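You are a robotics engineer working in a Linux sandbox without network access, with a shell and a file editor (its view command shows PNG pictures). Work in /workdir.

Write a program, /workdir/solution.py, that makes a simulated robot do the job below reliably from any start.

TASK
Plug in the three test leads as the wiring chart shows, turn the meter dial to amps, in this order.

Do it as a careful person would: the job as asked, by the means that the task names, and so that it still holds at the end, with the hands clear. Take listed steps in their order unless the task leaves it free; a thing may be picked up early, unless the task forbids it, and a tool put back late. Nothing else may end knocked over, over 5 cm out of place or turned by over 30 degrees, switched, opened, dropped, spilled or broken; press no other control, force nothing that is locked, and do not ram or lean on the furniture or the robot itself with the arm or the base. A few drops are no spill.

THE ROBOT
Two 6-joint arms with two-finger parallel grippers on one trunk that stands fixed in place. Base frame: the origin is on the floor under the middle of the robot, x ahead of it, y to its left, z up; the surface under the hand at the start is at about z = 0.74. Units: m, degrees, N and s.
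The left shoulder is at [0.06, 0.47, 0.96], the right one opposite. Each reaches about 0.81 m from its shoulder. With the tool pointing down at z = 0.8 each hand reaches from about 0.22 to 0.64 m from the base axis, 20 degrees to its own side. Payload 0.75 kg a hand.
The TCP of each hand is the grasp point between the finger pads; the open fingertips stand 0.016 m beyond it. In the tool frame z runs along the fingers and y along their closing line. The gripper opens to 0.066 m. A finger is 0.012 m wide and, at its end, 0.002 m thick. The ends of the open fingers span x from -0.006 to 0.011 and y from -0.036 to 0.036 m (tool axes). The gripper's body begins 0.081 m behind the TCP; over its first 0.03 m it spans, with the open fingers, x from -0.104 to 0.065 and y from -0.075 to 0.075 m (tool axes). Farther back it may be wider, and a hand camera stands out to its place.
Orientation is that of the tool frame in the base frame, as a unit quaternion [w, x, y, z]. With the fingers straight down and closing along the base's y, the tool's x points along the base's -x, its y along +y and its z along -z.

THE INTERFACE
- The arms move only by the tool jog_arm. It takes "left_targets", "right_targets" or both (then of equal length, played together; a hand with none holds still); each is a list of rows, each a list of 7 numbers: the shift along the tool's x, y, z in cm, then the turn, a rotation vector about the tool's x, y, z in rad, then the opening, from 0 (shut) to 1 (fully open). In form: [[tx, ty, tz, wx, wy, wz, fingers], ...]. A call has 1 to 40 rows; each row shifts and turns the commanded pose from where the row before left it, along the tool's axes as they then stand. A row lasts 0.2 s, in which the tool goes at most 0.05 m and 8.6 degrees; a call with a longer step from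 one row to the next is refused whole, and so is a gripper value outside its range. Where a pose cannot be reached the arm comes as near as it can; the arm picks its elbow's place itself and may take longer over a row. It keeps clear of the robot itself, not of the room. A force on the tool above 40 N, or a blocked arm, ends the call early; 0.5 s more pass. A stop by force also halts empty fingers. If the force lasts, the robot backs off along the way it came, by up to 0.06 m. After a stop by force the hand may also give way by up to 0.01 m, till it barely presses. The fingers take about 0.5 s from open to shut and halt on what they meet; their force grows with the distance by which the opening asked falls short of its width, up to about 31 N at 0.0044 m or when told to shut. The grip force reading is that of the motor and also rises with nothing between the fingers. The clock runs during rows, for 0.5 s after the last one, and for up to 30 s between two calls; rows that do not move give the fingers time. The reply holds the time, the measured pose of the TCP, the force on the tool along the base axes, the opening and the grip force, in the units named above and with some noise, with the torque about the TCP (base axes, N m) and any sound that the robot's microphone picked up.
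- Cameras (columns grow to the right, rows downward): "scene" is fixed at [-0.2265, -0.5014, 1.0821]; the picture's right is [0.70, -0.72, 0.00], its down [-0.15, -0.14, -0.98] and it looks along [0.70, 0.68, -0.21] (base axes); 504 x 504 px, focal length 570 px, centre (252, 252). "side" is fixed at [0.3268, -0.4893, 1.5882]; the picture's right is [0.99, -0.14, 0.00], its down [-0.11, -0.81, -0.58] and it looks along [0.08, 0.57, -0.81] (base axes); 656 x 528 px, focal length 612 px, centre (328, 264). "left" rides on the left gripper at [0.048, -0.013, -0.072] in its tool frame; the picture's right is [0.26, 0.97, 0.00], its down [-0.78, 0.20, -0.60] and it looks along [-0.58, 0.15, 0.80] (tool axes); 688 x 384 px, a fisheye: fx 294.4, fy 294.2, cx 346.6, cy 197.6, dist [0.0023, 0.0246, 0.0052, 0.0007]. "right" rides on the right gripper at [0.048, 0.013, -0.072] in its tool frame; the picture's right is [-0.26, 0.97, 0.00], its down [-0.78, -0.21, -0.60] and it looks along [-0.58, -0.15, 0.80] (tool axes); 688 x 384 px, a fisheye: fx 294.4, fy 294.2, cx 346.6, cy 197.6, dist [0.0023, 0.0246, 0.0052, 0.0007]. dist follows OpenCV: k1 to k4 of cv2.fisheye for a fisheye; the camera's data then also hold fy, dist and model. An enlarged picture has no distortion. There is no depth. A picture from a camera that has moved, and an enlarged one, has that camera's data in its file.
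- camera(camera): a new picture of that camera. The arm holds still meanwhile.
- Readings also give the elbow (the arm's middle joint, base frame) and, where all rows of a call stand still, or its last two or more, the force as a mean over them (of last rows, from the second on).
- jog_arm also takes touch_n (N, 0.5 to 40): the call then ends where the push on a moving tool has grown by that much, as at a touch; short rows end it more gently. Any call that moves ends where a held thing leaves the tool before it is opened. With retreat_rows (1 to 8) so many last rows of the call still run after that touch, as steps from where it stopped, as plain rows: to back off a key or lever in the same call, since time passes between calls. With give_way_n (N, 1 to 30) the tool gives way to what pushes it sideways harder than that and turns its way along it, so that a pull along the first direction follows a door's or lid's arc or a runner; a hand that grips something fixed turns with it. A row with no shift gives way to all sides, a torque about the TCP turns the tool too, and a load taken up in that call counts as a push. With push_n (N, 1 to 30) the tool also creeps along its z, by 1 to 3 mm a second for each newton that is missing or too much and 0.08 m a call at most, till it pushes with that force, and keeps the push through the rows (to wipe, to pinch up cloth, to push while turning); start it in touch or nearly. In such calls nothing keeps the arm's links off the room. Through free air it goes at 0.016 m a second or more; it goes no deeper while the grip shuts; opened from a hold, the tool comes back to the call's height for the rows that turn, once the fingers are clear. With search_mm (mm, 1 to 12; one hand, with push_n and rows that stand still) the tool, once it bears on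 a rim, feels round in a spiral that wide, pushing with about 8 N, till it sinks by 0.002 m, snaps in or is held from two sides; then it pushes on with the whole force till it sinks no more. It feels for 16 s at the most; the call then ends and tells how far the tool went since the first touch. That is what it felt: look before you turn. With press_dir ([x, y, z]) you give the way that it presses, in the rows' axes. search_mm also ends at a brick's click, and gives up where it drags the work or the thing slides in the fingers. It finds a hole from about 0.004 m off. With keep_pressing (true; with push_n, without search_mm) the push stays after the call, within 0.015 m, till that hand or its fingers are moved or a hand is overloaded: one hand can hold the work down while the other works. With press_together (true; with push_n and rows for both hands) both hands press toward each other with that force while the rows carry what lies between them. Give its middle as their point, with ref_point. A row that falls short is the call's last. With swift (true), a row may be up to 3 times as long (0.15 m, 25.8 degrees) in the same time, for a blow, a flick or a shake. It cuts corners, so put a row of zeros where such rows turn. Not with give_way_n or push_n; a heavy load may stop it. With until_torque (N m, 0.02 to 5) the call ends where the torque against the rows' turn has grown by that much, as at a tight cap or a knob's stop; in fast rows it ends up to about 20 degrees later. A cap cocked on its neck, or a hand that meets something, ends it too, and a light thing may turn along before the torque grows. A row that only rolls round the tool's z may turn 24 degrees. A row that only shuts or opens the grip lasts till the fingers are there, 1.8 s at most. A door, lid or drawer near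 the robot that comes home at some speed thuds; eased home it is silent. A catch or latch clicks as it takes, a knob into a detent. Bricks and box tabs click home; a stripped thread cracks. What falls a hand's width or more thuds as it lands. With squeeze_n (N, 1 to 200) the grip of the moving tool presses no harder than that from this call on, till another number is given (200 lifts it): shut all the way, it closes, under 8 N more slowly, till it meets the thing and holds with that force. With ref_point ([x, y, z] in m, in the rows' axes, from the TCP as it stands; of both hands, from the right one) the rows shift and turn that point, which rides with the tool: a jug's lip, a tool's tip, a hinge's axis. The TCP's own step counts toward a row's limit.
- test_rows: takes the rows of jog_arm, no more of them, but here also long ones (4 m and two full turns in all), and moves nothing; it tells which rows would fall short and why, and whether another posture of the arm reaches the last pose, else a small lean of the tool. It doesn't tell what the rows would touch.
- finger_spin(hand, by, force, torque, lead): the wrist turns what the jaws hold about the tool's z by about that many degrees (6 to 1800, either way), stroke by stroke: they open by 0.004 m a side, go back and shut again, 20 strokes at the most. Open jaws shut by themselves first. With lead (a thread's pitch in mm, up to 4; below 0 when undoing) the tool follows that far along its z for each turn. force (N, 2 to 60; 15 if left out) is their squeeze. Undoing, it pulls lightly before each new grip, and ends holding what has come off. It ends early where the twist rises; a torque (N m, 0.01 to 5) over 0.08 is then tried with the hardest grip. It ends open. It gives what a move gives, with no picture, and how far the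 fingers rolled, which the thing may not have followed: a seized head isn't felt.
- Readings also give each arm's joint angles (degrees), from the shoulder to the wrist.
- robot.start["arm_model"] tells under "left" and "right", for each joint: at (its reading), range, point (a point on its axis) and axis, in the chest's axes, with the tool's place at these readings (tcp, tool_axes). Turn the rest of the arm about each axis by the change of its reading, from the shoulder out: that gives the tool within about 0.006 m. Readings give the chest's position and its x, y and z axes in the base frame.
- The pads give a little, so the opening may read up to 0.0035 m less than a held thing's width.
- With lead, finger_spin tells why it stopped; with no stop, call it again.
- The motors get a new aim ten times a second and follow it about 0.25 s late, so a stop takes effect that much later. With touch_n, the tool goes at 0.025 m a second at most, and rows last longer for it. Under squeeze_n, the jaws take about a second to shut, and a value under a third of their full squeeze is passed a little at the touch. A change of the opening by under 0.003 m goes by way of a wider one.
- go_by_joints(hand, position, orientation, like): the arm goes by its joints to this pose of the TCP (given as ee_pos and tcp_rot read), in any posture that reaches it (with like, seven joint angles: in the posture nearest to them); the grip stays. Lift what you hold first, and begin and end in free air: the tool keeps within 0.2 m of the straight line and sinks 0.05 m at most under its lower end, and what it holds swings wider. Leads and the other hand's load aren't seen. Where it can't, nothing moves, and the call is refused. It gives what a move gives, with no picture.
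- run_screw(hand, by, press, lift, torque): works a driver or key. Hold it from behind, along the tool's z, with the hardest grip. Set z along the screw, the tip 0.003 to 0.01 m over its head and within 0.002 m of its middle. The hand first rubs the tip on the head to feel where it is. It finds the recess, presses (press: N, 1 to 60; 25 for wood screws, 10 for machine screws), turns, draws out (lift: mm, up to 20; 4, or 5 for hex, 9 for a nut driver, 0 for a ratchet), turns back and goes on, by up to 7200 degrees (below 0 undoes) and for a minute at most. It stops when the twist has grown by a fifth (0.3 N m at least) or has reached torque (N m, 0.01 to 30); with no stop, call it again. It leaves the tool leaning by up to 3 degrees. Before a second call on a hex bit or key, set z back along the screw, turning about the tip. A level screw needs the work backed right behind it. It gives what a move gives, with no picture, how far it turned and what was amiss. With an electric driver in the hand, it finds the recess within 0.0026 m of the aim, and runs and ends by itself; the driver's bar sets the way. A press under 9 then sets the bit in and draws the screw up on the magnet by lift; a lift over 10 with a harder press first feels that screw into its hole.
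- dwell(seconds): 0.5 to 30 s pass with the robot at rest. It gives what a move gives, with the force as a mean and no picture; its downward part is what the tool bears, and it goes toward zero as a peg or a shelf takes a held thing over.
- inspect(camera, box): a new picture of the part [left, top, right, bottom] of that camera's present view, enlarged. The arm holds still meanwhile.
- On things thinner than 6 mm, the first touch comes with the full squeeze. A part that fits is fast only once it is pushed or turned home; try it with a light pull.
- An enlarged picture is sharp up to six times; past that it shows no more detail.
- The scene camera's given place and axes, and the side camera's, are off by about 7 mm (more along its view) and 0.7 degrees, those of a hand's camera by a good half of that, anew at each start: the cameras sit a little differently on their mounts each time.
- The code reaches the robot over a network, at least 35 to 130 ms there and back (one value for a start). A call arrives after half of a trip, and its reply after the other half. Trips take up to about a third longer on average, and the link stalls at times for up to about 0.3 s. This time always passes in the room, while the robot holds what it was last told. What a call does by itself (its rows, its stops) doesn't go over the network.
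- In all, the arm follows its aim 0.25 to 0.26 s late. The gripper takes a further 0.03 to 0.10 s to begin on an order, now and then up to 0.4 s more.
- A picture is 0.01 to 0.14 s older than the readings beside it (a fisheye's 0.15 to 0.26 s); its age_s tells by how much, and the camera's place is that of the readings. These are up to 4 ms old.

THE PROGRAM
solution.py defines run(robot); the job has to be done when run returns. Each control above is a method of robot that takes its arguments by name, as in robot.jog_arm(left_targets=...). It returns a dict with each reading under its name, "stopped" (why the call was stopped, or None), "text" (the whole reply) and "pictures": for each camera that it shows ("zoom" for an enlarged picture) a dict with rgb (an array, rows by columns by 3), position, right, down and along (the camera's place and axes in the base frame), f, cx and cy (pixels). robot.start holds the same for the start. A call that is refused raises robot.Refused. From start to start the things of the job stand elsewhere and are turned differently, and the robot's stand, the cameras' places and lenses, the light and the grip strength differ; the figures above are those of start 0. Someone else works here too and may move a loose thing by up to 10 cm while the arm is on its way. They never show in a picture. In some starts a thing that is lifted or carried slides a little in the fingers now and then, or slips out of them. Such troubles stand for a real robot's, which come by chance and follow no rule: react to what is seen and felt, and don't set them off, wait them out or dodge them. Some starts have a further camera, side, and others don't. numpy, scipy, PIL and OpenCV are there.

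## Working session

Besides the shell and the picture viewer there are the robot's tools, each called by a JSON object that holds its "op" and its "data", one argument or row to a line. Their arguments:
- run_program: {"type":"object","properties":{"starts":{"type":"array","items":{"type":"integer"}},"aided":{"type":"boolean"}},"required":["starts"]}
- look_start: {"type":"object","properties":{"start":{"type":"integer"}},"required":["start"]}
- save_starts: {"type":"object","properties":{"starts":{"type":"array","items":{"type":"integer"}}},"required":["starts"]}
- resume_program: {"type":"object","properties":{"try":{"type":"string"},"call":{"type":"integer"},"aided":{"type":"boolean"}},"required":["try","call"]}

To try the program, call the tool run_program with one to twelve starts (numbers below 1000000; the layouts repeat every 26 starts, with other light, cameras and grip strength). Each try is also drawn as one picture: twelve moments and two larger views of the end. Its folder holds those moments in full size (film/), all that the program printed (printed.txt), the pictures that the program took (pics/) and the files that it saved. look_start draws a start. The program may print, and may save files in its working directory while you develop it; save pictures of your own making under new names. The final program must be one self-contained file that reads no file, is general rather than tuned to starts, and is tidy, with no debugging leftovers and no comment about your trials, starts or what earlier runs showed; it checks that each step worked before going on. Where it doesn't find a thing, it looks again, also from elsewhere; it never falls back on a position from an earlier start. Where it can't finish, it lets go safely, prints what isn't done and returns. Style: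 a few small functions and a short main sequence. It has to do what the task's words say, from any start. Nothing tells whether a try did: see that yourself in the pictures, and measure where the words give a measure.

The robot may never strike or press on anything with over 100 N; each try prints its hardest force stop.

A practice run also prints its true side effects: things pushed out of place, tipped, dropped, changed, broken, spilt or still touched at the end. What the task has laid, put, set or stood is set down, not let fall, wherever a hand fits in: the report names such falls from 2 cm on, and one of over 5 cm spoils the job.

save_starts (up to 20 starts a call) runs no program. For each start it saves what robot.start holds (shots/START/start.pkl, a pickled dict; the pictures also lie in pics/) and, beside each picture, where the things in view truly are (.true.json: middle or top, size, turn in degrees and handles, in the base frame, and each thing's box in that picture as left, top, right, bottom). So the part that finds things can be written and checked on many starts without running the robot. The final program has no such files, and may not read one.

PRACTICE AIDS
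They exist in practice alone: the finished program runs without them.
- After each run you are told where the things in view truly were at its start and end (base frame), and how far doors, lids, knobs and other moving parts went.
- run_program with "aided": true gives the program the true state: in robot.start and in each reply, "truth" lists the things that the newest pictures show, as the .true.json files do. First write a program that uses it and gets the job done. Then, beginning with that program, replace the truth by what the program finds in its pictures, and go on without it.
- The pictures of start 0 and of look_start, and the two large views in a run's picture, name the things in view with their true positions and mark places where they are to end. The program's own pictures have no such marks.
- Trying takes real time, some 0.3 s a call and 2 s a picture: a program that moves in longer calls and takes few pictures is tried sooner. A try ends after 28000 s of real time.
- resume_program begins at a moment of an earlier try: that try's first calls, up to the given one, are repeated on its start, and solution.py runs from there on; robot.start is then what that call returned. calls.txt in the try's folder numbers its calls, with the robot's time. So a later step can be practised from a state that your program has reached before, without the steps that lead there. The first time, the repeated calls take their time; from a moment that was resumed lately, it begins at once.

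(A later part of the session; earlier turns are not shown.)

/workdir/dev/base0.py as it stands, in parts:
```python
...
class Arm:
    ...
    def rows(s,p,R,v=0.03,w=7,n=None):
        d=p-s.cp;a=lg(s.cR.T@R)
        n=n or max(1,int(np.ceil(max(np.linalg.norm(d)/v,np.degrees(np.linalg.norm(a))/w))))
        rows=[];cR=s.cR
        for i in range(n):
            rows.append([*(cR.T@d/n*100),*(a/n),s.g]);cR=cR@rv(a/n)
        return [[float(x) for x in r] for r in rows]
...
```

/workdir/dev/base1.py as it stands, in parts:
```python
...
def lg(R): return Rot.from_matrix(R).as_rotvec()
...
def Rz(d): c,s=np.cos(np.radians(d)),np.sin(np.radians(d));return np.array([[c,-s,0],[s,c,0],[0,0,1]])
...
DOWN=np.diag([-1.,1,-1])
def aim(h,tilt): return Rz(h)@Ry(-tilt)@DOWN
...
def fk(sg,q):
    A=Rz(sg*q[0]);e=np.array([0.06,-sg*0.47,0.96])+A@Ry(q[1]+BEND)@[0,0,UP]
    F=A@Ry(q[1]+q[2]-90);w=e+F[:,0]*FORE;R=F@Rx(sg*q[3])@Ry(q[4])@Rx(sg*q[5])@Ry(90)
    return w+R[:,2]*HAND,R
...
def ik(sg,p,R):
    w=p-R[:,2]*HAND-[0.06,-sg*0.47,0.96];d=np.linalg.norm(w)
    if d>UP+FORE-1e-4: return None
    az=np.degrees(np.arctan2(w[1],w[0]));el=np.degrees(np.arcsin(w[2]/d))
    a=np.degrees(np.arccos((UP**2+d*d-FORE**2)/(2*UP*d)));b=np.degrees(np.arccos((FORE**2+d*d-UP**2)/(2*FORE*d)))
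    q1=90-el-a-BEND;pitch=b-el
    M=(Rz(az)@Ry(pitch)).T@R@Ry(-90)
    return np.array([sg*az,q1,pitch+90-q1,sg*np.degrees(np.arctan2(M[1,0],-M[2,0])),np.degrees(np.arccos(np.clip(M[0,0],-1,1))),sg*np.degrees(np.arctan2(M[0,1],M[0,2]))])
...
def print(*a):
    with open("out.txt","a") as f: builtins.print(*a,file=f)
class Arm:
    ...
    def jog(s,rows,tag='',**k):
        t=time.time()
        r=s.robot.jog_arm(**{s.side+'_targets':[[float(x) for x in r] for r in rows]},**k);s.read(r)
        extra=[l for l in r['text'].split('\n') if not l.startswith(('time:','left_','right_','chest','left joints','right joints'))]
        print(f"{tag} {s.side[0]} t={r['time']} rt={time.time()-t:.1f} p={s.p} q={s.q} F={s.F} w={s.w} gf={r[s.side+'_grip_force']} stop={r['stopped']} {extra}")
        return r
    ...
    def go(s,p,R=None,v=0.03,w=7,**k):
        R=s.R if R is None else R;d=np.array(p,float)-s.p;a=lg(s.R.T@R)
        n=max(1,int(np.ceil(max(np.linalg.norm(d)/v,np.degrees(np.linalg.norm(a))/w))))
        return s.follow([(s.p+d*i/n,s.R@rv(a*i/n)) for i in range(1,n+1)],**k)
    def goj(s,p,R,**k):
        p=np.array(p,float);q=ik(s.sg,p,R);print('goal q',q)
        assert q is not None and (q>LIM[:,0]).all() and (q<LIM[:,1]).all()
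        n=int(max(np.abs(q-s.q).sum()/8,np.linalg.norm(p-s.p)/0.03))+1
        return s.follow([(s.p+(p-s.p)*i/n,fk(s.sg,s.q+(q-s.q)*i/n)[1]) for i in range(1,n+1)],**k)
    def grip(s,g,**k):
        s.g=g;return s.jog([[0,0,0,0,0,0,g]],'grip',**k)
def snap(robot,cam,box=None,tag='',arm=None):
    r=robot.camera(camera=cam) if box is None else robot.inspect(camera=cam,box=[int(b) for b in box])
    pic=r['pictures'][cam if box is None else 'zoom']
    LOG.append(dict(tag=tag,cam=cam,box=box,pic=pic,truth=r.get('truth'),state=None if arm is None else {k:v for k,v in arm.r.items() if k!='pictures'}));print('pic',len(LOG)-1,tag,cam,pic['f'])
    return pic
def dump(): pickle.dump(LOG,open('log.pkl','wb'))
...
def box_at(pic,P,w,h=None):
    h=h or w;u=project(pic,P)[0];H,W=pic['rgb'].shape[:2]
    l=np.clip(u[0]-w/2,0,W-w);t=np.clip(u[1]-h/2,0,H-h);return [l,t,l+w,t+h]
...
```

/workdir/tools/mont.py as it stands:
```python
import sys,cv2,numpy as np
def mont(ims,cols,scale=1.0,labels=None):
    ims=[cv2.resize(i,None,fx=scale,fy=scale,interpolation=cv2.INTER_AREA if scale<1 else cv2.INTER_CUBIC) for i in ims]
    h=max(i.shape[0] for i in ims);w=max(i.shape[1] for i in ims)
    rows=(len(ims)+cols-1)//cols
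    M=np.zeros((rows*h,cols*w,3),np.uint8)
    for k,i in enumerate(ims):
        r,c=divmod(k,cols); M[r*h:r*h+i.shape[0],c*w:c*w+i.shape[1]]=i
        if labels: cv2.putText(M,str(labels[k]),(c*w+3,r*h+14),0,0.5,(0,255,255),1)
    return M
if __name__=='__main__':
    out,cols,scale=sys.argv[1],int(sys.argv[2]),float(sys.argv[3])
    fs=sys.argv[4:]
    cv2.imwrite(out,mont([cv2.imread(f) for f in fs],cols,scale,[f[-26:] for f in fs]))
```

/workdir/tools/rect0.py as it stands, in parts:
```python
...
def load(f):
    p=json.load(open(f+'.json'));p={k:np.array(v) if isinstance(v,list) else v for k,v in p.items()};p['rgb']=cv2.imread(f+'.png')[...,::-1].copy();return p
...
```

```bash
cd /workdir; cat dev/base1.py - > solution.py <<'E'
def run(robot):
    L=Arm(robot,'left');R=Arm(robot,'right')
    def shots(a,tag):
        p=snap(robot,a.side,tag=tag,arm=a);snap(robot,a.side,[226,60,466,300],tag,a)
        snap(robot,'scene',box_at(robot.start['pictures']['scene'],a.p+[0,0,0.03],150),tag,a)
    try:
        L.goj([0.3,0.3,1.0],DOWN)
        Rg=aim(-109,45);c=np.array([0.301,-0.157,0.746])-Rg[:,2]*0.014
        R.goj(c+[0,0,0.10],Rg);R.go(c+[0,0,0.03],Rg,hold=2);shots(R,'above')
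        R.go(c+[0,0,0.012],Rg)
        for i in range(7): R.go(R.p-[0,0,0.003])
        shots(R,'down')
    finally: dump()
E
```

```text
(no output)
```

{"op": "run_program", "data": {
  "starts": [0],
  "aided": true
}}

```text
start 0: the program ran to its end; ended at 17 s after 17 calls; force stops 0; side effects: none; picture: runs/006_start0/film.png
truly, at the start (base frame, m): red test lead middle [0.312, 0.105, 0.743]; red banana plug middle [0.323, 0.367, 0.746], turned -87.0 degrees; red banana plug middle [0.301, -0.157, 0.746], turned -109.0 degrees; yellow test lead middle [0.389, 0.172, 0.743]; yellow banana plug middle [0.388, 0.369, 0.746], turned -72.0 degrees; yellow banana plug middle [0.391, -0.025, 0.746], turned -103.0 degrees; black test lead middle [0.432, 0.073, 0.743]; black banana plug middle [0.468, 0.288, 0.746], turned 102.0 degrees; black banana plug middle [0.367, -0.134, 0.746], turned 59.0 degrees; meter dial middle [0.58, -0.086, 0.782], turned to 0.0 degrees (shut 0.0, open 135.0); bench supply middle [0.59, 0.278, 0.81], turned -96.0 degrees; test jig middle [0.567, 0.085, 0.759], turned -103.0 degrees; teal microscope camera middle [0.353, 0.448, 0.759], turned -84.0 degrees; orange multimeter middle [0.591, -0.089, 0.758], turned -102.0 degrees; rubber eye cup middle [0.422, 0.472, 0.747], turned -90.0 degrees; eyepiece middle [0.488, 0.472, 0.764], turned -90.0 degrees
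truly, at the end (base frame, m): red test lead middle [0.312, 0.105, 0.743]; red banana plug middle [0.323, 0.367, 0.746], turned -87.0 degrees; red banana plug middle [0.301, -0.157, 0.746], turned -109.0 degrees; yellow test lead middle [0.389, 0.172, 0.743]; yellow banana plug middle [0.388, 0.369, 0.746], turned -72.0 degrees; yellow banana plug middle [0.391, -0.025, 0.746], turned -103.0 degrees; black test lead middle [0.432, 0.073, 0.743]; black banana plug middle [0.468, 0.288, 0.746], turned 102.0 degrees; black banana plug middle [0.367, -0.134, 0.746], turned 59.0 degrees; meter dial middle [0.58, -0.086, 0.782], turned to 0.0 degrees (shut 0.0, open 135.0); teal microscope camera middle [0.353, 0.448, 0.759], turned -84.0 degrees; orange multimeter middle [0.591, -0.089, 0.758], turned -102.0 degrees; rubber eye cup middle [0.422, 0.472, 0.747], turned -90.0 degrees; red column knob middle [0.353, 0.517, 0.748], turned -90.0 degrees; bench supply middle [0.59, 0.278, 0.81], turned -96.0 degrees; eyepiece middle [0.488, 0.472, 0.764], turned -90.0 degrees
truly, parts that move: meter dial turns from 0 (shut) to 135 (open) degrees: 0 at the start, 0 to 0 on the way, 0 at the end
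```

```bash
cd /workdir; cat > tools/last.sh <<'E'
D=$(ls -d runs/* | tail -1); echo $D; grep -v "^pic" $D/out.txt | tail -${3:-30}; python3 tools/mont.py v/a.png ${1:-3} ${2:-0.7} $(ls $D/pics/*.png | grep -v "/000_")
E
bash tools/last.sh
```

```text
runs/006_start0
goal q [ 35.3112 -10.9568 113.6652   0.      77.2916  35.3112]
 l t=2.6 rt=1.1 p=[0.3019 0.2982 0.9991] q=[ 35.3  -9.9 112.8   0.2  77.9  35. ] F=[ 8.3 -6.6  3.1] w=0.0659 gf=0.0 stop=None []
goal q [ 57.5222  48.5232  64.4023 -10.1656 110.9699 166.7097]
 r t=8.2 rt=2.2 p=[ 0.3045 -0.148   0.8598] q=[ 57.4  47.6  64.9 -10.  110.6 166.5] F=[-10.3 -16.6   1.1] w=0.0659 gf=0.0 stop=None []
 r t=9.8 rt=1.0 p=[ 0.3043 -0.1489  0.7868] q=[ 57.5  55.9  64.6 -10.  103.9 168. ] F=[-10.1 -14.4   5.3] w=0.0659 gf=0.0 stop=None []
 r t=11.0 rt=0.5 p=[ 0.3046 -0.1475  0.769 ] q=[ 57.5  57.9  64.   -9.8 102.  168.3] F=[ -8.4 -12.5   5. ] w=0.0659 gf=0.1 stop=None []
 r t=11.8 rt=0.4 p=[ 0.3046 -0.1472  0.7655] q=[ 57.5  58.4  63.7  -9.8 101.8 168.3] F=[ -8.6 -14.5   5.5] w=0.0659 gf=0.0 stop=None []
 r t=12.6 rt=0.5 p=[ 0.3049 -0.1467  0.7631] q=[ 57.5  58.7  63.7  -9.8 101.4 168.4] F=[ -6.6 -12.1   4.3] w=0.0659 gf=0.0 stop=None []
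 r t=13.4 rt=0.3 p=[ 0.3046 -0.1476  0.7595] q=[ 57.5  59.1  63.6  -9.8 101.2 168.4] F=[ -8.2 -14.3   5.6] w=0.0659 gf=0.0 stop=None []
 r t=14.2 rt=0.6 p=[ 0.3049 -0.1472  0.7562] q=[ 57.6  59.5  63.4  -9.8 101.  168.4] F=[ -8.4 -13.8   5.9] w=0.0659 gf=0.1 stop=None []
 r t=14.9 rt=0.5 p=[ 0.3051 -0.1469  0.7557] q=[ 57.6  59.6  63.3  -9.8 101.  169.1] F=[-11.2 -17.8  10.1] w=0.0659 gf=0.0 stop=None []
 r t=15.8 rt=0.5 p=[ 0.3049 -0.1468  0.7556] q=[ 57.6  59.7  63.1  -9.8 101.1 169.5] F=[-12.7 -19.   13. ] w=0.0656 gf=0.0 stop=None []
 r t=16.5 rt=0.5 p=[ 0.305  -0.1465  0.7553] q=[ 57.6  59.9  62.8  -9.8 101.3 170. ] F=[-14.7 -20.4  18.4] w=0.0656 gf=0.1 stop=None []
```

View /workdir/v/a.png

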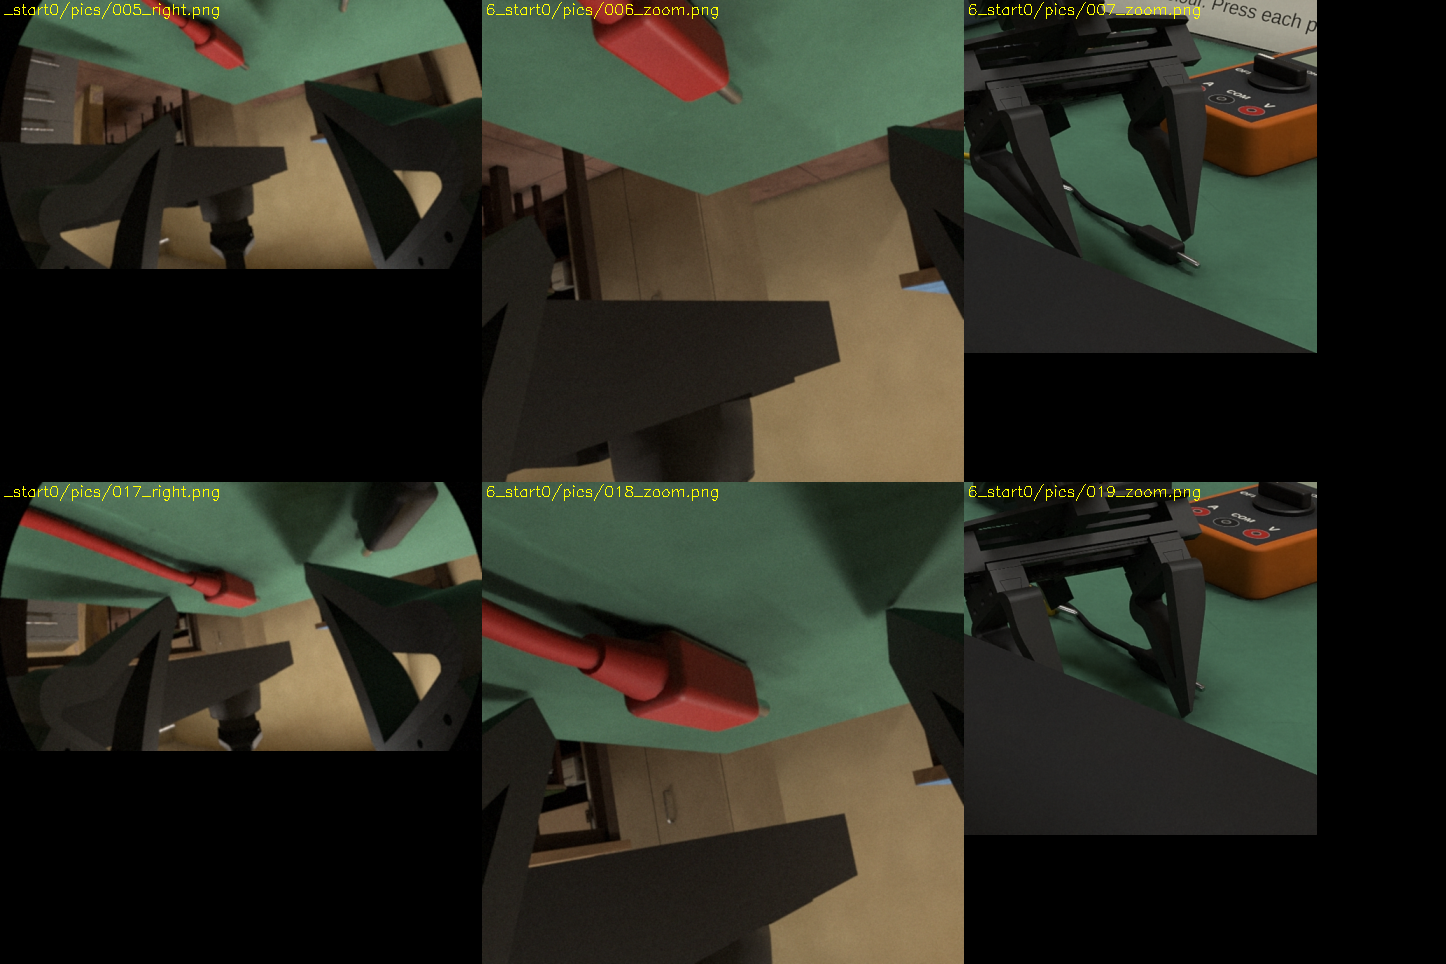

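```bash
cd /workdir; cat dev/base1.py - > solution.py <<'E'
def run(robot):
    L=Arm(robot,'left');R=Arm(robot,'right')
    def shots(a,tag):
        p=snap(robot,a.side,tag=tag,arm=a);snap(robot,a.side,[226,60,466,300],tag,a)
        snap(robot,'scene',box_at(robot.start['pictures']['scene'],a.p+[0,0,0.02],170),tag,a)
    try:
        L.goj([0.3,0.3,1.0],DOWN)
        Rg=aim(-92,45);c=np.array([0.301,-0.157,0.746])-Rg[:,2]*0.014
        R.g=0.55
        R.goj(c+[0,0,0.10],Rg);R.go(c+[0,0,0.03],Rg)
        R.go(c+[0,0,0.001],Rg)
        R.grip(0)
        R.go(c+[0,0,0.06],Rg,hold=2)
        shots(R,'up')
        R.goj([0.42,-0.12,0.86],aim(-80,-45),hold=2)
        shots(R,'vert')
        s=np.array([0.591,-0.089,0.776])+Rz(-102)@[-.026,-.068,0]
        Ri=aim(-100,-45)
        R.goj(s+[0,0,0.042]-Ri[:,2]*0.014,Ri,hold=2)
        shots(R,'hover')
    finally: dump()
E
```

```text
(no output)
```

{"op": "run_program", "data": {
  "starts": [0],
  "aided": true
}}

```text
start 0: the program ran to its end; ended at 25 s after 17 calls; force stops 0; side effects: red plug b is still touched; picture: runs/007_start0/film.png
truly, at the start (base frame, m): red test lead middle [0.312, 0.105, 0.743]; red banana plug middle [0.323, 0.367, 0.746], turned -87.0 degrees; red banana plug middle [0.301, -0.157, 0.746], turned -109.0 degrees; yellow test lead middle [0.389, 0.172, 0.743]; yellow banana plug middle [0.388, 0.369, 0.746], turned -72.0 degrees; yellow banana plug middle [0.391, -0.025, 0.746], turned -103.0 degrees; black test lead middle [0.432, 0.073, 0.743]; black banana plug middle [0.468, 0.288, 0.746], turned 102.0 degrees; black banana plug middle [0.367, -0.134, 0.746], turned 59.0 degrees; meter dial middle [0.58, -0.086, 0.782], turned to 0.0 degrees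 (shut 0.0, open 135.0); bench supply middle [0.59, 0.278, 0.81], turned -96.0 degrees; test jig middle [0.567, 0.085, 0.759], turned -103.0 degrees; teal microscope camera middle [0.353, 0.448, 0.759], turned -84.0 degrees; orange multimeter middle [0.591, -0.089, 0.758], turned -102.0 degrees; rubber eye cup middle [0.422, 0.472, 0.747], turned -90.0 degrees; eyepiece middle [0.488, 0.472, 0.764], turned -90.0 degrees
truly, at the end (base frame, m): red test lead middle [0.444, 0.112, 0.802]; red banana plug middle [0.328, 0.326, 0.746], turned 156.0 degrees; red banana plug middle [0.535, -0.051, 0.844], turned -100.0 degrees; yellow test lead middle [0.389, 0.172, 0.743]; yellow banana plug middle [0.388, 0.369, 0.746], turned -72.0 degrees; yellow banana plug middle [0.391, -0.025, 0.746], turned -103.0 degrees; black test lead middle [0.432, 0.073, 0.743]; black banana plug middle [0.468, 0.288, 0.746], turned 102.0 degrees; black banana plug middle [0.367, -0.134, 0.746], turned 59.0 degrees; meter dial middle [0.58, -0.086, 0.782], turned to 0.0 degrees (shut 0.0, open 135.0); orange multimeter middle [0.591, -0.089, 0.758], turned -102.0 degrees; test jig middle [0.567, 0.085, 0.759], turned -103.0 degrees; teal microscope camera middle [0.353, 0.448, 0.759], turned -84.0 degrees; wiring chart middle [0.825, 0.083, 0.873], turned -89.0 degrees; rubber eye cup middle [0.422, 0.472, 0.747], turned -90.0 degrees; red column knob middle [0.353, 0.517, 0.748], turned -90.0 degrees
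truly, parts that move: meter dial turns from 0 (shut) to 135 (open) degrees: 0 at the start, 0 to 0 on the way, 0 at the end
```

```bash
cd /workdir; bash tools/last.sh
```

```text
runs/007_start0
goal q [ 35.3112 -10.9568 113.6652   0.      77.2916  35.3112]
 l t=2.6 rt=1.5 p=[0.3019 0.2982 0.9991] q=[ 35.3  -9.9 112.8   0.2  77.9  35. ] F=[ 8.3 -6.6  3.1] w=0.0659 gf=0.0 stop=None []
goal q [ 62.0466  45.4244  70.4489 -18.711  105.2775 155.9084]
 r t=8.1 rt=3.1 p=[ 0.302  -0.1473  0.8595] q=[ 61.9  44.7  70.7 -18.5 105.1 155.3] F=[ -8.  -15.7   1.3] w=0.0358 gf=0.0 stop=None []
 r t=9.3 rt=0.8 p=[ 0.3018 -0.1479  0.7886] q=[ 62.   52.7  70.7 -18.4  98.3 158.5] F=[ -5.  -11.1   3.8] w=0.0358 gf=0.0 stop=None []
 r t=10.3 rt=0.6 p=[ 0.3011 -0.1475  0.7563] q=[ 62.1  56.9  69.4 -18.3  95.8 159.6] F=[ -6.8 -14.7   7.1] w=0.0358 gf=0.0 stop=None []
grip r t=11.3 rt=0.9 p=[ 0.3022 -0.1469  0.7562] q=[ 62.1  56.9  69.3 -18.5  95.6 159.8] F=[-3.3 -8.4  7.7] w=0.0109 gf=31.2 stop=None []
 r t=12.6 rt=1.8 p=[ 0.2989 -0.1492  0.7983] q=[ 62.1  52.   70.5 -18.1 100.4 157.5] F=[ 5.8 12.5 -7.7] w=0.0109 gf=30.9 stop=None []
goal q [28.739  30.5543 97.9429 58.3969 51.8338 70.506 ]
 r t=21.3 rt=10.7 p=[ 0.4177 -0.1187  0.8612] q=[28.6 30.8 97.7 59.1 53.1 70.5] F=[14.2  7.5 -4.4] w=0.0109 gf=31.2 stop=None []
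goal q [31.4835 47.2744 72.8537 54.5985 40.5327 94.4295]
 r t=24.8 rt=3.6 p=[ 0.5301 -0.0614  0.847 ] q=[31.2 45.  73.8 54.9 40.7 93.9] F=[-14.1  -8.9   3.7] w=0.0109 gf=30.7 stop=None []
```

View /workdir/v/a.png

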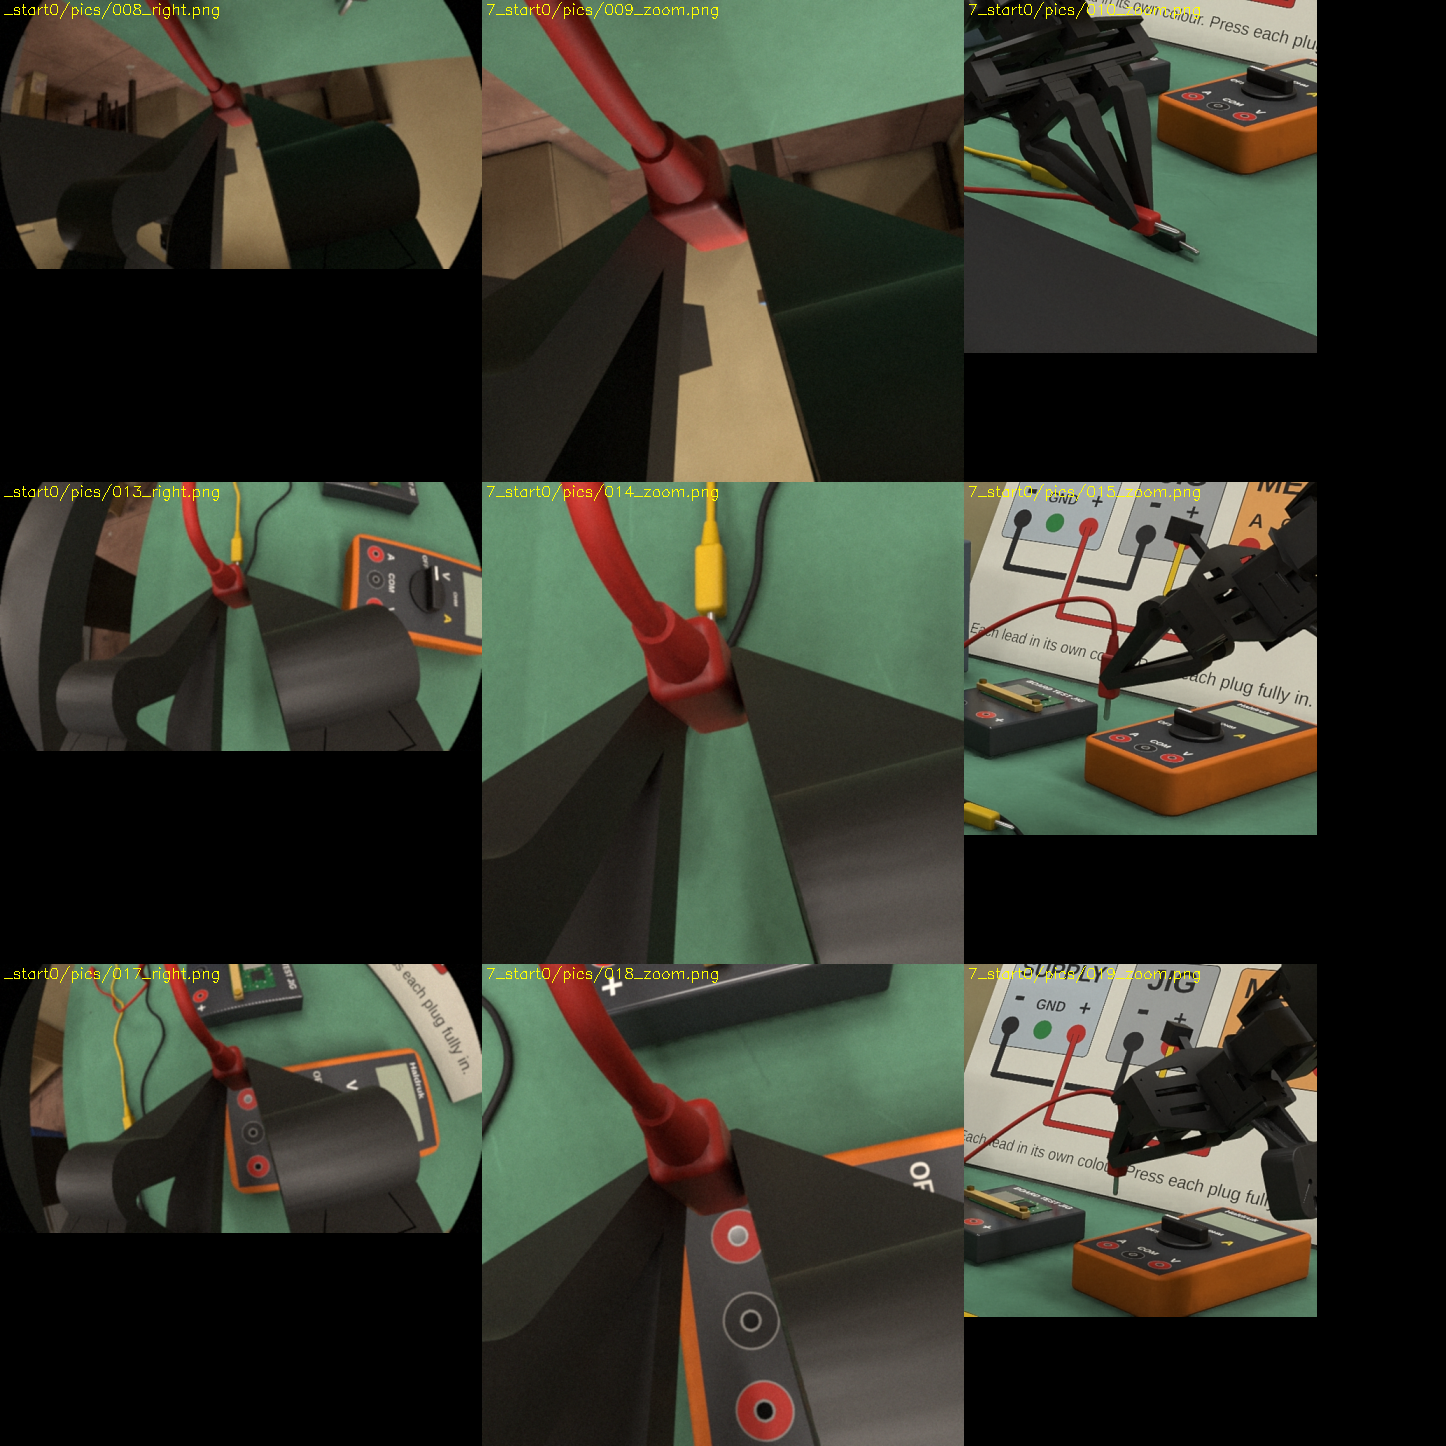

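```bash
cd /workdir; cat dev/base1.py - > solution.py <<'E'
def run(robot):
    rng=np.random.default_rng(1);D=[]
    for side in('right','left'):
        a=Arm(robot,side);m=robot.start['arm_model'][side]
        cp=a.p.copy();cR=a.R.copy()
        def to(p,R,n=1,hold=0,**k):
            nonlocal cp,cR
            q0=ik(a.sg,cp,cR);q1=ik(a.sg,p,R);rows=[]
            for i in range(1,n+1):
                pp,RR=fk(a.sg,q0+(q1-q0)*i/n);rows.append([*(cR.T@(pp-cp)*100),*lg(cR.T@RR),1]);cp,cR=pp,RR
            r=a.jog(rows+[[0,0,0,0,0,0,1]]*hold,**k)
            D.append((side,q1,a.q.copy(),ik(a.sg,a.p,a.R),a.p.copy(),a.R.copy(),a.F.copy(),np.array(r[side+'_wrist_torque']),hold))
        for p,R in (([0.5,-0.06*a.sg,0.93],aim(-100*a.sg,-45)),([0.38,-0.2*a.sg,0.86],aim(-5*a.sg,45))):
            p=np.array(p);q=ik(a.sg,p,R);to(p,R,30)
            for i in range(25):
                dq=rng.normal(size=6)*[1,1.3,1,1,1,1]
                to(*fk(a.sg,q+dq),2)
                if i%2==0: to(cp,cR)
                if i%8==0: to(cp,cR,hold=5)
        to(np.array([0.3,-0.3*a.sg,1.0]),DOWN,30)
    pickle.dump(D,open('id.pkl','wb'))
E
```

```text
(no output)
```

{"op": "run_program", "data": {
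  "starts": [0,2,4]
}}

```text
start 0: the program ran to its end; ended at 210 s after 174 calls; force stops 0; side effects: none; picture: runs/008_start0/film.png
truly, at the start (base frame, m): red test lead middle [0.312, 0.105, 0.743]; red banana plug middle [0.323, 0.367, 0.746], turned -87.0 degrees; red banana plug middle [0.301, -0.157, 0.746], turned -109.0 degrees; yellow test lead middle [0.389, 0.172, 0.743]; yellow banana plug middle [0.388, 0.369, 0.746], turned -72.0 degrees; yellow banana plug middle [0.391, -0.025, 0.746], turned -103.0 degrees; black test lead middle [0.432, 0.073, 0.743]; black banana plug middle [0.468, 0.288, 0.746], turned 102.0 degrees; black banana plug middle [0.367, -0.134, 0.746], turned 59.0 degrees; meter dial middle [0.58, -0.086, 0.782], turned to 0.0 degrees (shut 0.0, open 135.0); bench supply middle [0.59, 0.278, 0.81], turned -96.0 degrees; test jig middle [0.567, 0.085, 0.759], turned -103.0 degrees; teal microscope camera middle [0.353, 0.448, 0.759], turned -84.0 degrees; orange multimeter middle [0.591, -0.089, 0.758], turned -102.0 degrees; rubber eye cup middle [0.422, 0.472, 0.747], turned -90.0 degrees; eyepiece middle [0.488, 0.472, 0.764], turned -90.0 degrees
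truly, at the end (base frame, m): red test lead middle [0.312, 0.105, 0.743]; red banana plug middle [0.323, 0.367, 0.746], turned -87.0 degrees; red banana plug middle [0.301, -0.157, 0.746], turned -109.0 degrees; yellow test lead middle [0.389, 0.172, 0.743]; yellow banana plug middle [0.388, 0.369, 0.746], turned -72.0 degrees; yellow banana plug middle [0.391, -0.025, 0.746], turned -103.0 degrees; black test lead middle [0.432, 0.073, 0.743]; black banana plug middle [0.468, 0.288, 0.746], turned 102.0 degrees; black banana plug middle [0.367, -0.134, 0.746], turned 59.0 degrees; meter dial middle [0.58, -0.086, 0.782], turned to 0.0 degrees (shut 0.0, open 135.0); teal microscope camera middle [0.353, 0.448, 0.759], turned -84.0 degrees; rubber eye cup middle [0.422, 0.472, 0.747], turned -90.0 degrees; red column knob middle [0.353, 0.517, 0.748], turned -90.0 degrees; eyepiece middle [0.488, 0.472, 0.764], turned -90.0 degrees; bench supply middle [0.59, 0.278, 0.81], turned -96.0 degrees; rubber eye cup middle [0.422, 0.542, 0.747], turned -90.0 degrees
truly, parts that move: meter dial turns from 0 (shut) to 135 (open) degrees: 0 at the start, 0 to 0 on the way, 0 at the end

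start 2: the program ran to its end; ended at 214 s after 174 calls; force stops 0; side effects: none; picture: runs/008_start2/film.png
truly, at the start (base frame, m): red test lead middle [0.229, 0.015, 0.743]; red banana plug middle [0.223, 0.277, 0.746], turned -83.0 degrees; red banana plug middle [0.234, -0.247, 0.746], turned -105.0 degrees; yellow test lead middle [0.37, 0.144, 0.743]; yellow banana plug middle [0.383, 0.34, 0.746], turned -75.0 degrees; yellow banana plug middle [0.359, -0.053, 0.746], turned -155.0 degrees; black test lead middle [0.368, -0.02, 0.743]; black banana plug middle [0.294, 0.185, 0.746], turned -153.0 degrees; black banana plug middle [0.423, -0.23, 0.746], turned 24.0 degrees; meter dial middle [0.521, -0.107, 0.782], turned to 0.0 degrees (shut 0.0, open 135.0); teal microscope camera middle [0.303, 0.398, 0.759], turned -84.0 degrees; rubber eye cup middle [0.372, 0.422, 0.747], turned -90.0 degrees; eyepiece middle [0.438, 0.422, 0.764], turned -90.0 degrees; test jig middle [0.597, 0.026, 0.759], turned -77.0 degrees; bench supply middle [0.656, 0.252, 0.81], turned -63.0 degrees; orange multimeter middle [0.533, -0.107, 0.758], turned -91.0 degrees
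truly, at the end (base frame, m): red test lead middle [0.229, 0.015, 0.743]; red banana plug middle [0.223, 0.277, 0.746], turned -83.0 degrees; red banana plug middle [0.234, -0.247, 0.746], turned -105.0 degrees; yellow test lead middle [0.37, 0.144, 0.743]; yellow banana plug middle [0.383, 0.34, 0.746], turned -75.0 degrees; yellow banana plug middle [0.359, -0.053, 0.746], turned -155.0 degrees; black test lead middle [0.368, -0.02, 0.743]; black banana plug middle [0.294, 0.185, 0.746], turned -153.0 degrees; black banana plug middle [0.423, -0.23, 0.746], turned 24.0 degrees; meter dial middle [0.521, -0.107, 0.782], turned to 0.0 degrees (shut 0.0, open 135.0); teal microscope camera middle [0.303, 0.398, 0.759], turned -84.0 degrees; rubber eye cup middle [0.372, 0.422, 0.747], turned -90.0 degrees; eyepiece middle [0.438, 0.422, 0.764], turned -90.0 degrees; red column knob middle [0.303, 0.467, 0.748], turned -90.0 degrees; rubber eye cup middle [0.372, 0.492, 0.747], turned -90.0 degrees; eyepiece middle [0.438, 0.492, 0.764], turned -90.0 degrees
truly, parts that move: meter dial turns from 0 (shut) to 135 (open) degrees: 0 at the start, 0 to 0 on the way, 0 at the end

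start 4: the program ran to its end; ended at 211 s after 174 calls; force stops 0; side effects: none; picture: runs/008_start4/film.png
truly, at the start (base frame, m): red test lead middle [0.227, 0.076, 0.743]; red banana plug middle [0.222, 0.337, 0.746], turned -84.0 degrees; red banana plug middle [0.231, -0.186, 0.746], turned -105.0 degrees; yellow test lead middle [0.279, -0.031, 0.743]; yellow banana plug middle [0.289, 0.166, 0.746], turned -75.0 degrees; yellow banana plug middle [0.27, -0.228, 0.746], turned -106.0 degrees; black test lead middle [0.417, 0.02, 0.743]; black banana plug middle [0.423, 0.237, 0.746], turned -78.0 degrees; black banana plug middle [0.412, -0.197, 0.746], turned -114.0 degrees; meter dial middle [0.535, -0.154, 0.782], turned to 0.0 degrees (shut 0.0, open 135.0); test jig middle [0.54, 0.066, 0.759], turned -75.0 degrees; teal microscope camera middle [0.303, 0.398, 0.759], turned -84.0 degrees; orange multimeter middle [0.547, -0.158, 0.758], turned -112.0 degrees; bench supply middle [0.681, 0.248, 0.81], turned -75.0 degrees; eyepiece middle [0.438, 0.422, 0.764], turned -90.0 degrees; rubber eye cup middle [0.372, 0.422, 0.747], turned -90.0 degrees
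truly, at the end (base frame, m): red test lead middle [0.227, 0.076, 0.743]; red banana plug middle [0.222, 0.337, 0.746], turned -84.0 degrees; red banana plug middle [0.231, -0.186, 0.746], turned -105.0 degrees; yellow test lead middle [0.279, -0.031, 0.743]; yellow banana plug middle [0.289, 0.166, 0.746], turned -75.0 degrees; yellow banana plug middle [0.27, -0.228, 0.746], turned -106.0 degrees; black test lead middle [0.417, 0.02, 0.743]; black banana plug middle [0.423, 0.237, 0.746], turned -78.0 degrees; black banana plug middle [0.412, -0.197, 0.746], turned -114.0 degrees; meter dial middle [0.535, -0.154, 0.782], turned to 0.0 degrees (shut 0.0, open 135.0); teal microscope camera middle [0.303, 0.398, 0.759], turned -84.0 degrees; rubber eye cup middle [0.372, 0.422, 0.747], turned -90.0 degrees; eyepiece middle [0.438, 0.422, 0.764], turned -90.0 degrees; red column knob middle [0.303, 0.467, 0.748], turned -90.0 degrees; rubber eye cup middle [0.372, 0.492, 0.747], turned -90.0 degrees; eyepiece middle [0.438, 0.492, 0.764], turned -90.0 degrees
truly, parts that move: meter dial turns from 0 (shut) to 135 (open) degrees: 0 at the start, 0 to 0 on the way, 0 at the end
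```

```bash
cd /workdir; cat > tools/id.py <<'E'
import sys,glob;sys.path[:0]=['dev','tools']
from base1 import *
from builtins import print
np.set_printoptions(precision=2)
def jac(sg,q):
    p,R=fk(sg,q);J=[]
    for i in range(6):
        p2,R2=fk(sg,q+np.eye(6)[i]*0.01);J.append(np.r_[p2-p,lg(R2@R.T)]/np.radians(0.01))
    return np.array(J).T
for f in sorted(glob.glob('runs/*/id.pkl')):
  D=pickle.load(open(f,'rb'))
  for side in('right','left'):
    d=[x for x in D if x[0]==side];sg=1 if side=='right' else -1
    E=np.array([x[1]-x[3] for x in d]);T=np.array([-jac(sg,x[3]).T@np.r_[x[6],x[7]] for x in d])
    print(f,side)
    fit=[np.polyfit(T[:,i],E[:,i],1) for i in range(6)]
    print(' deg/Nm',np.array(fit)[:,0],'off',np.array(fit)[:,1],'res',np.array([np.std(E[:,i]-np.polyval(fit[i],T[:,i])) for i in range(6)]))
    for sl in(slice(0,43),slice(43,86)):
        print('  E lo',np.percentile(E[sl],15,axis=0),'hi',np.percentile(E[sl],85,axis=0),'T',np.percentile(T[sl],15,axis=0),np.percentile(T[sl],85,axis=0))
for x in d[1:16]: print(x[1]-d[0][1],x[1]-x[3],(x[4]-d[0][4])*1000)
E
python3 tools/id.py; tail -2 runs/010*/out.txt
```

```text
runs/008_start0/id.pkl right
 deg/Nm [0.02 0.43 0.17 0.13 0.02 0.23] off [ 0.07  0.01 -0.02 -0.25 -0.09  0.13] res [0.16 0.56 0.17 0.33 0.32 0.29]
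  E lo [-0.03 -1.77 -0.72 -0.7  -0.6  -0.03] hi [ 0.24  0.54  0.37 -0.19  0.14  0.41] T [-1.26 -2.22 -3.27 -0.42 -1.73 -0.05] [1.18 1.62 2.3  0.65 1.52 0.07]
  E lo [-0.19 -0.77 -0.44 -0.42 -0.27 -0.3 ] hi [0.24 0.92 0.41 0.27 0.28 0.4 ] T [-0.89 -1.45 -2.94 -0.76 -1.   -0.07] [0.82 1.16 2.3  0.57 0.96 0.05]
runs/008_start0/id.pkl left
 deg/Nm [0.07 0.45 0.14 0.12 0.1  0.33] off [ 0.06 -0.02  0.02  0.08 -0.23 -0.07] res [0.15 0.54 0.23 0.29 0.29 0.35]
  E lo [-0.11 -1.77 -0.39 -0.22 -0.71 -0.22] hi [ 0.25  0.46  0.38  0.24 -0.03  0.22] T [-1.62 -2.54 -3.67 -0.25 -2.32 -0.07] [1.01 0.65 1.71 0.58 1.22 0.06]
  E lo [-0.13 -1.07 -0.56 -0.23 -0.55 -0.72] hi [0.25 0.78 0.41 0.6  0.18 0.26] T [-1.05 -1.67 -2.37 -0.66 -0.91 -0.07] [0.74 0.69 2.36 0.62 1.23 0.06]
runs/008_start2/id.pkl right
 deg/Nm [0.   0.39 0.16 0.07 0.03 1.01] off [ 0.04 -0.21  0.13 -0.44 -0.07  0.22] res [0.15 0.6  0.19 0.27 0.39 0.29]
  E lo [-0.1  -1.63 -0.34 -0.69 -0.57 -0.15] hi [ 0.2   0.25  0.49 -0.24 -0.1   0.53] T [-1.08 -1.72 -3.03 -0.39 -1.46 -0.06] [1.47 1.58 2.46 0.58 1.66 0.09]
  E lo [-0.15 -0.86 -0.42 -0.76 -0.11 -0.15] hi [ 0.2   0.79  0.6  -0.05  0.59  0.55] T [-0.83 -1.54 -3.02 -0.72 -1.05 -0.08] [0.74 1.12 2.39 0.59 0.96 0.08]
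runs/008_start2/id.pkl left
 deg/Nm [0.09 0.5  0.18 0.03 0.09 1.16] off [-0.04 -0.16  0.07 -0.18 -0.17  0.02] res [0.18 0.48 0.18 0.26 0.3  0.27]
  E lo [-0.2  -1.88 -0.42 -0.43 -0.46 -0.26] hi [0.21 0.4  0.19 0.13 0.15 0.37] T [-1.38 -1.79 -2.72 -0.21 -1.88 -0.08] [0.88 0.67 1.68 0.47 1.19 0.07]
  E lo [-0.32 -1.21 -0.25 -0.52 -0.47 -0.25] hi [0.07 0.59 0.59 0.14 0.28 0.16] T [-1.01 -1.99 -1.97 -0.55 -0.88 -0.07] [0.73 0.98 1.91 0.44 1.24 0.05]
runs/008_start4/id.pkl right
 deg/Nm [0.02 0.39 0.16 0.12 0.05 1.24] off [ 0.05 -0.25  0.17  0.09 -0.2  -0.06] res [0.17 0.53 0.3  0.31 0.39 0.35]
  E lo [-0.16 -1.67 -0.34 -0.04 -0.71 -0.42] hi [0.18 0.18 0.74 0.48 0.14 0.09] T [-1.04 -2.06 -2.97 -0.43 -1.44 -0.08] [1.02 1.86 2.26 0.53 1.39 0.09]
  E lo [-0.11 -0.81 -0.35 -0.41 -0.43 -0.29] hi [0.31 0.7  0.58 0.34 0.3  0.47] T [-0.72 -1.27 -2.59 -0.64 -1.08 -0.07] [0.99 1.15 2.17 0.54 0.99 0.08]
runs/008_start4/id.pkl left
 deg/Nm [0.09 0.53 0.13 0.18 0.12 1.65] off [ 0.1  -0.07  0.09 -0.3  -0.21  0.13] res [0.2  0.54 0.26 0.3  0.31 0.33]
  E lo [-0.09 -1.89 -0.39 -0.68 -0.68 -0.11] hi [ 0.39  0.62  0.4  -0.1   0.04  0.57] T [-1.22 -1.95 -2.61 -0.3  -1.79 -0.04] [1.04 0.89 2.02 0.47 1.57 0.08]
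  E lo [-0.22 -1.15 -0.31 -0.55 -0.36 -0.36] hi [0.31 0.82 0.44 0.14 0.28 0.37] T [-0.91 -1.94 -1.79 -0.45 -0.75 -0.06] [0.59 0.8  1.79 0.43 1.33 0.05]
[-0.59 -0.21 -0.48 -0.7   0.14 -0.29] [ 0.08  0.5  -0.08 -0.62 -0.57  0.39] [ 5.  6. -1.]
[-0.59 -0.21 -0.48 -0.7   0.14 -0.29] [ 0.06  0.52 -0.09 -0.49 -0.5   0.32] [ 5.1  6.1 -1.1]
[-0.59 -0.21 -0.48 -0.7   0.14 -0.29] [ 0.06  0.53 -0.15 -0.49 -0.41  0.19] [ 5.2  6.2 -1.3]
[ 1.44  0.    0.32  0.95 -0.3   1.44] [ 0.39  0.66  0.42 -0.21 -0.7   0.47] [-8.  -8.7 -1.1]
[-0.63 -1.05 -0.37 -0.11 -1.4  -0.04] [ 0.03 -0.33  0.17 -0.33 -0.74 -0.21] [9.9 5.  1.6]
[-0.63 -1.05 -0.37 -0.11 -1.4  -0.04] [ 0.01 -0.3   0.17 -0.27 -0.61 -0.22] [10.3  5.   1.9]
[-1.67  1.81 -0.08 -0.64 -0.91 -0.38] [ 0.05  0.68  0.26 -0.67 -0.25  0.62] [ 15.9  14.6 -19.3]
[-0.22 -1.36 -0.92 -0.19 -0.52  0.94] [ 0.39 -2.2  -0.08 -0.37 -0.22  0.62] [  8.9   4.4 -13. ]
[-0.22 -1.36 -0.92 -0.19 -0.52  0.94] [ 0.31 -2.11 -0.06 -0.21 -0.13  0.54] [  8.8   4.  -12.2]
[ 1.14  0.02  0.47 -1.34  0.64 -0.03] [ 0.41 -0.77  0.38 -0.4  -0.39 -0.03] [ -8.2  -1.5 -21.3]
[ 0.48  2.08 -2.28  0.26 -1.1   0.59] [-0.2   0.93 -0.77 -0.2  -0.29  0.2 ] [  3.4  -7.7 -10.9]
[ 0.48  2.08 -2.28  0.26 -1.1   0.59] [-0.19  0.92 -0.81 -0.35 -0.13  0.28] [  3.8  -7.8 -10.9]
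[-1.31 -0.64  0.2   0.61  0.07 -0.79] [-0.08 -1.84  0.6  -0.2  -0.1  -0.12] [  9.6   9.3 -18.8]
[-0.55  1.15 -0.01 -1.68  0.84  0.42] [ 0.28 -0.08  0.32 -0.71  0.08  0.4 ] [  5.1   9.6 -23. ]
[-0.55  1.15 -0.01 -1.68  0.84  0.42] [ 0.27 -0.06  0.22 -0.76  0.14  0.48] [  4.9   9.7 -23.3]tail: cannot open 'runs/010*/out.txt' for reading: No such file or directory
```

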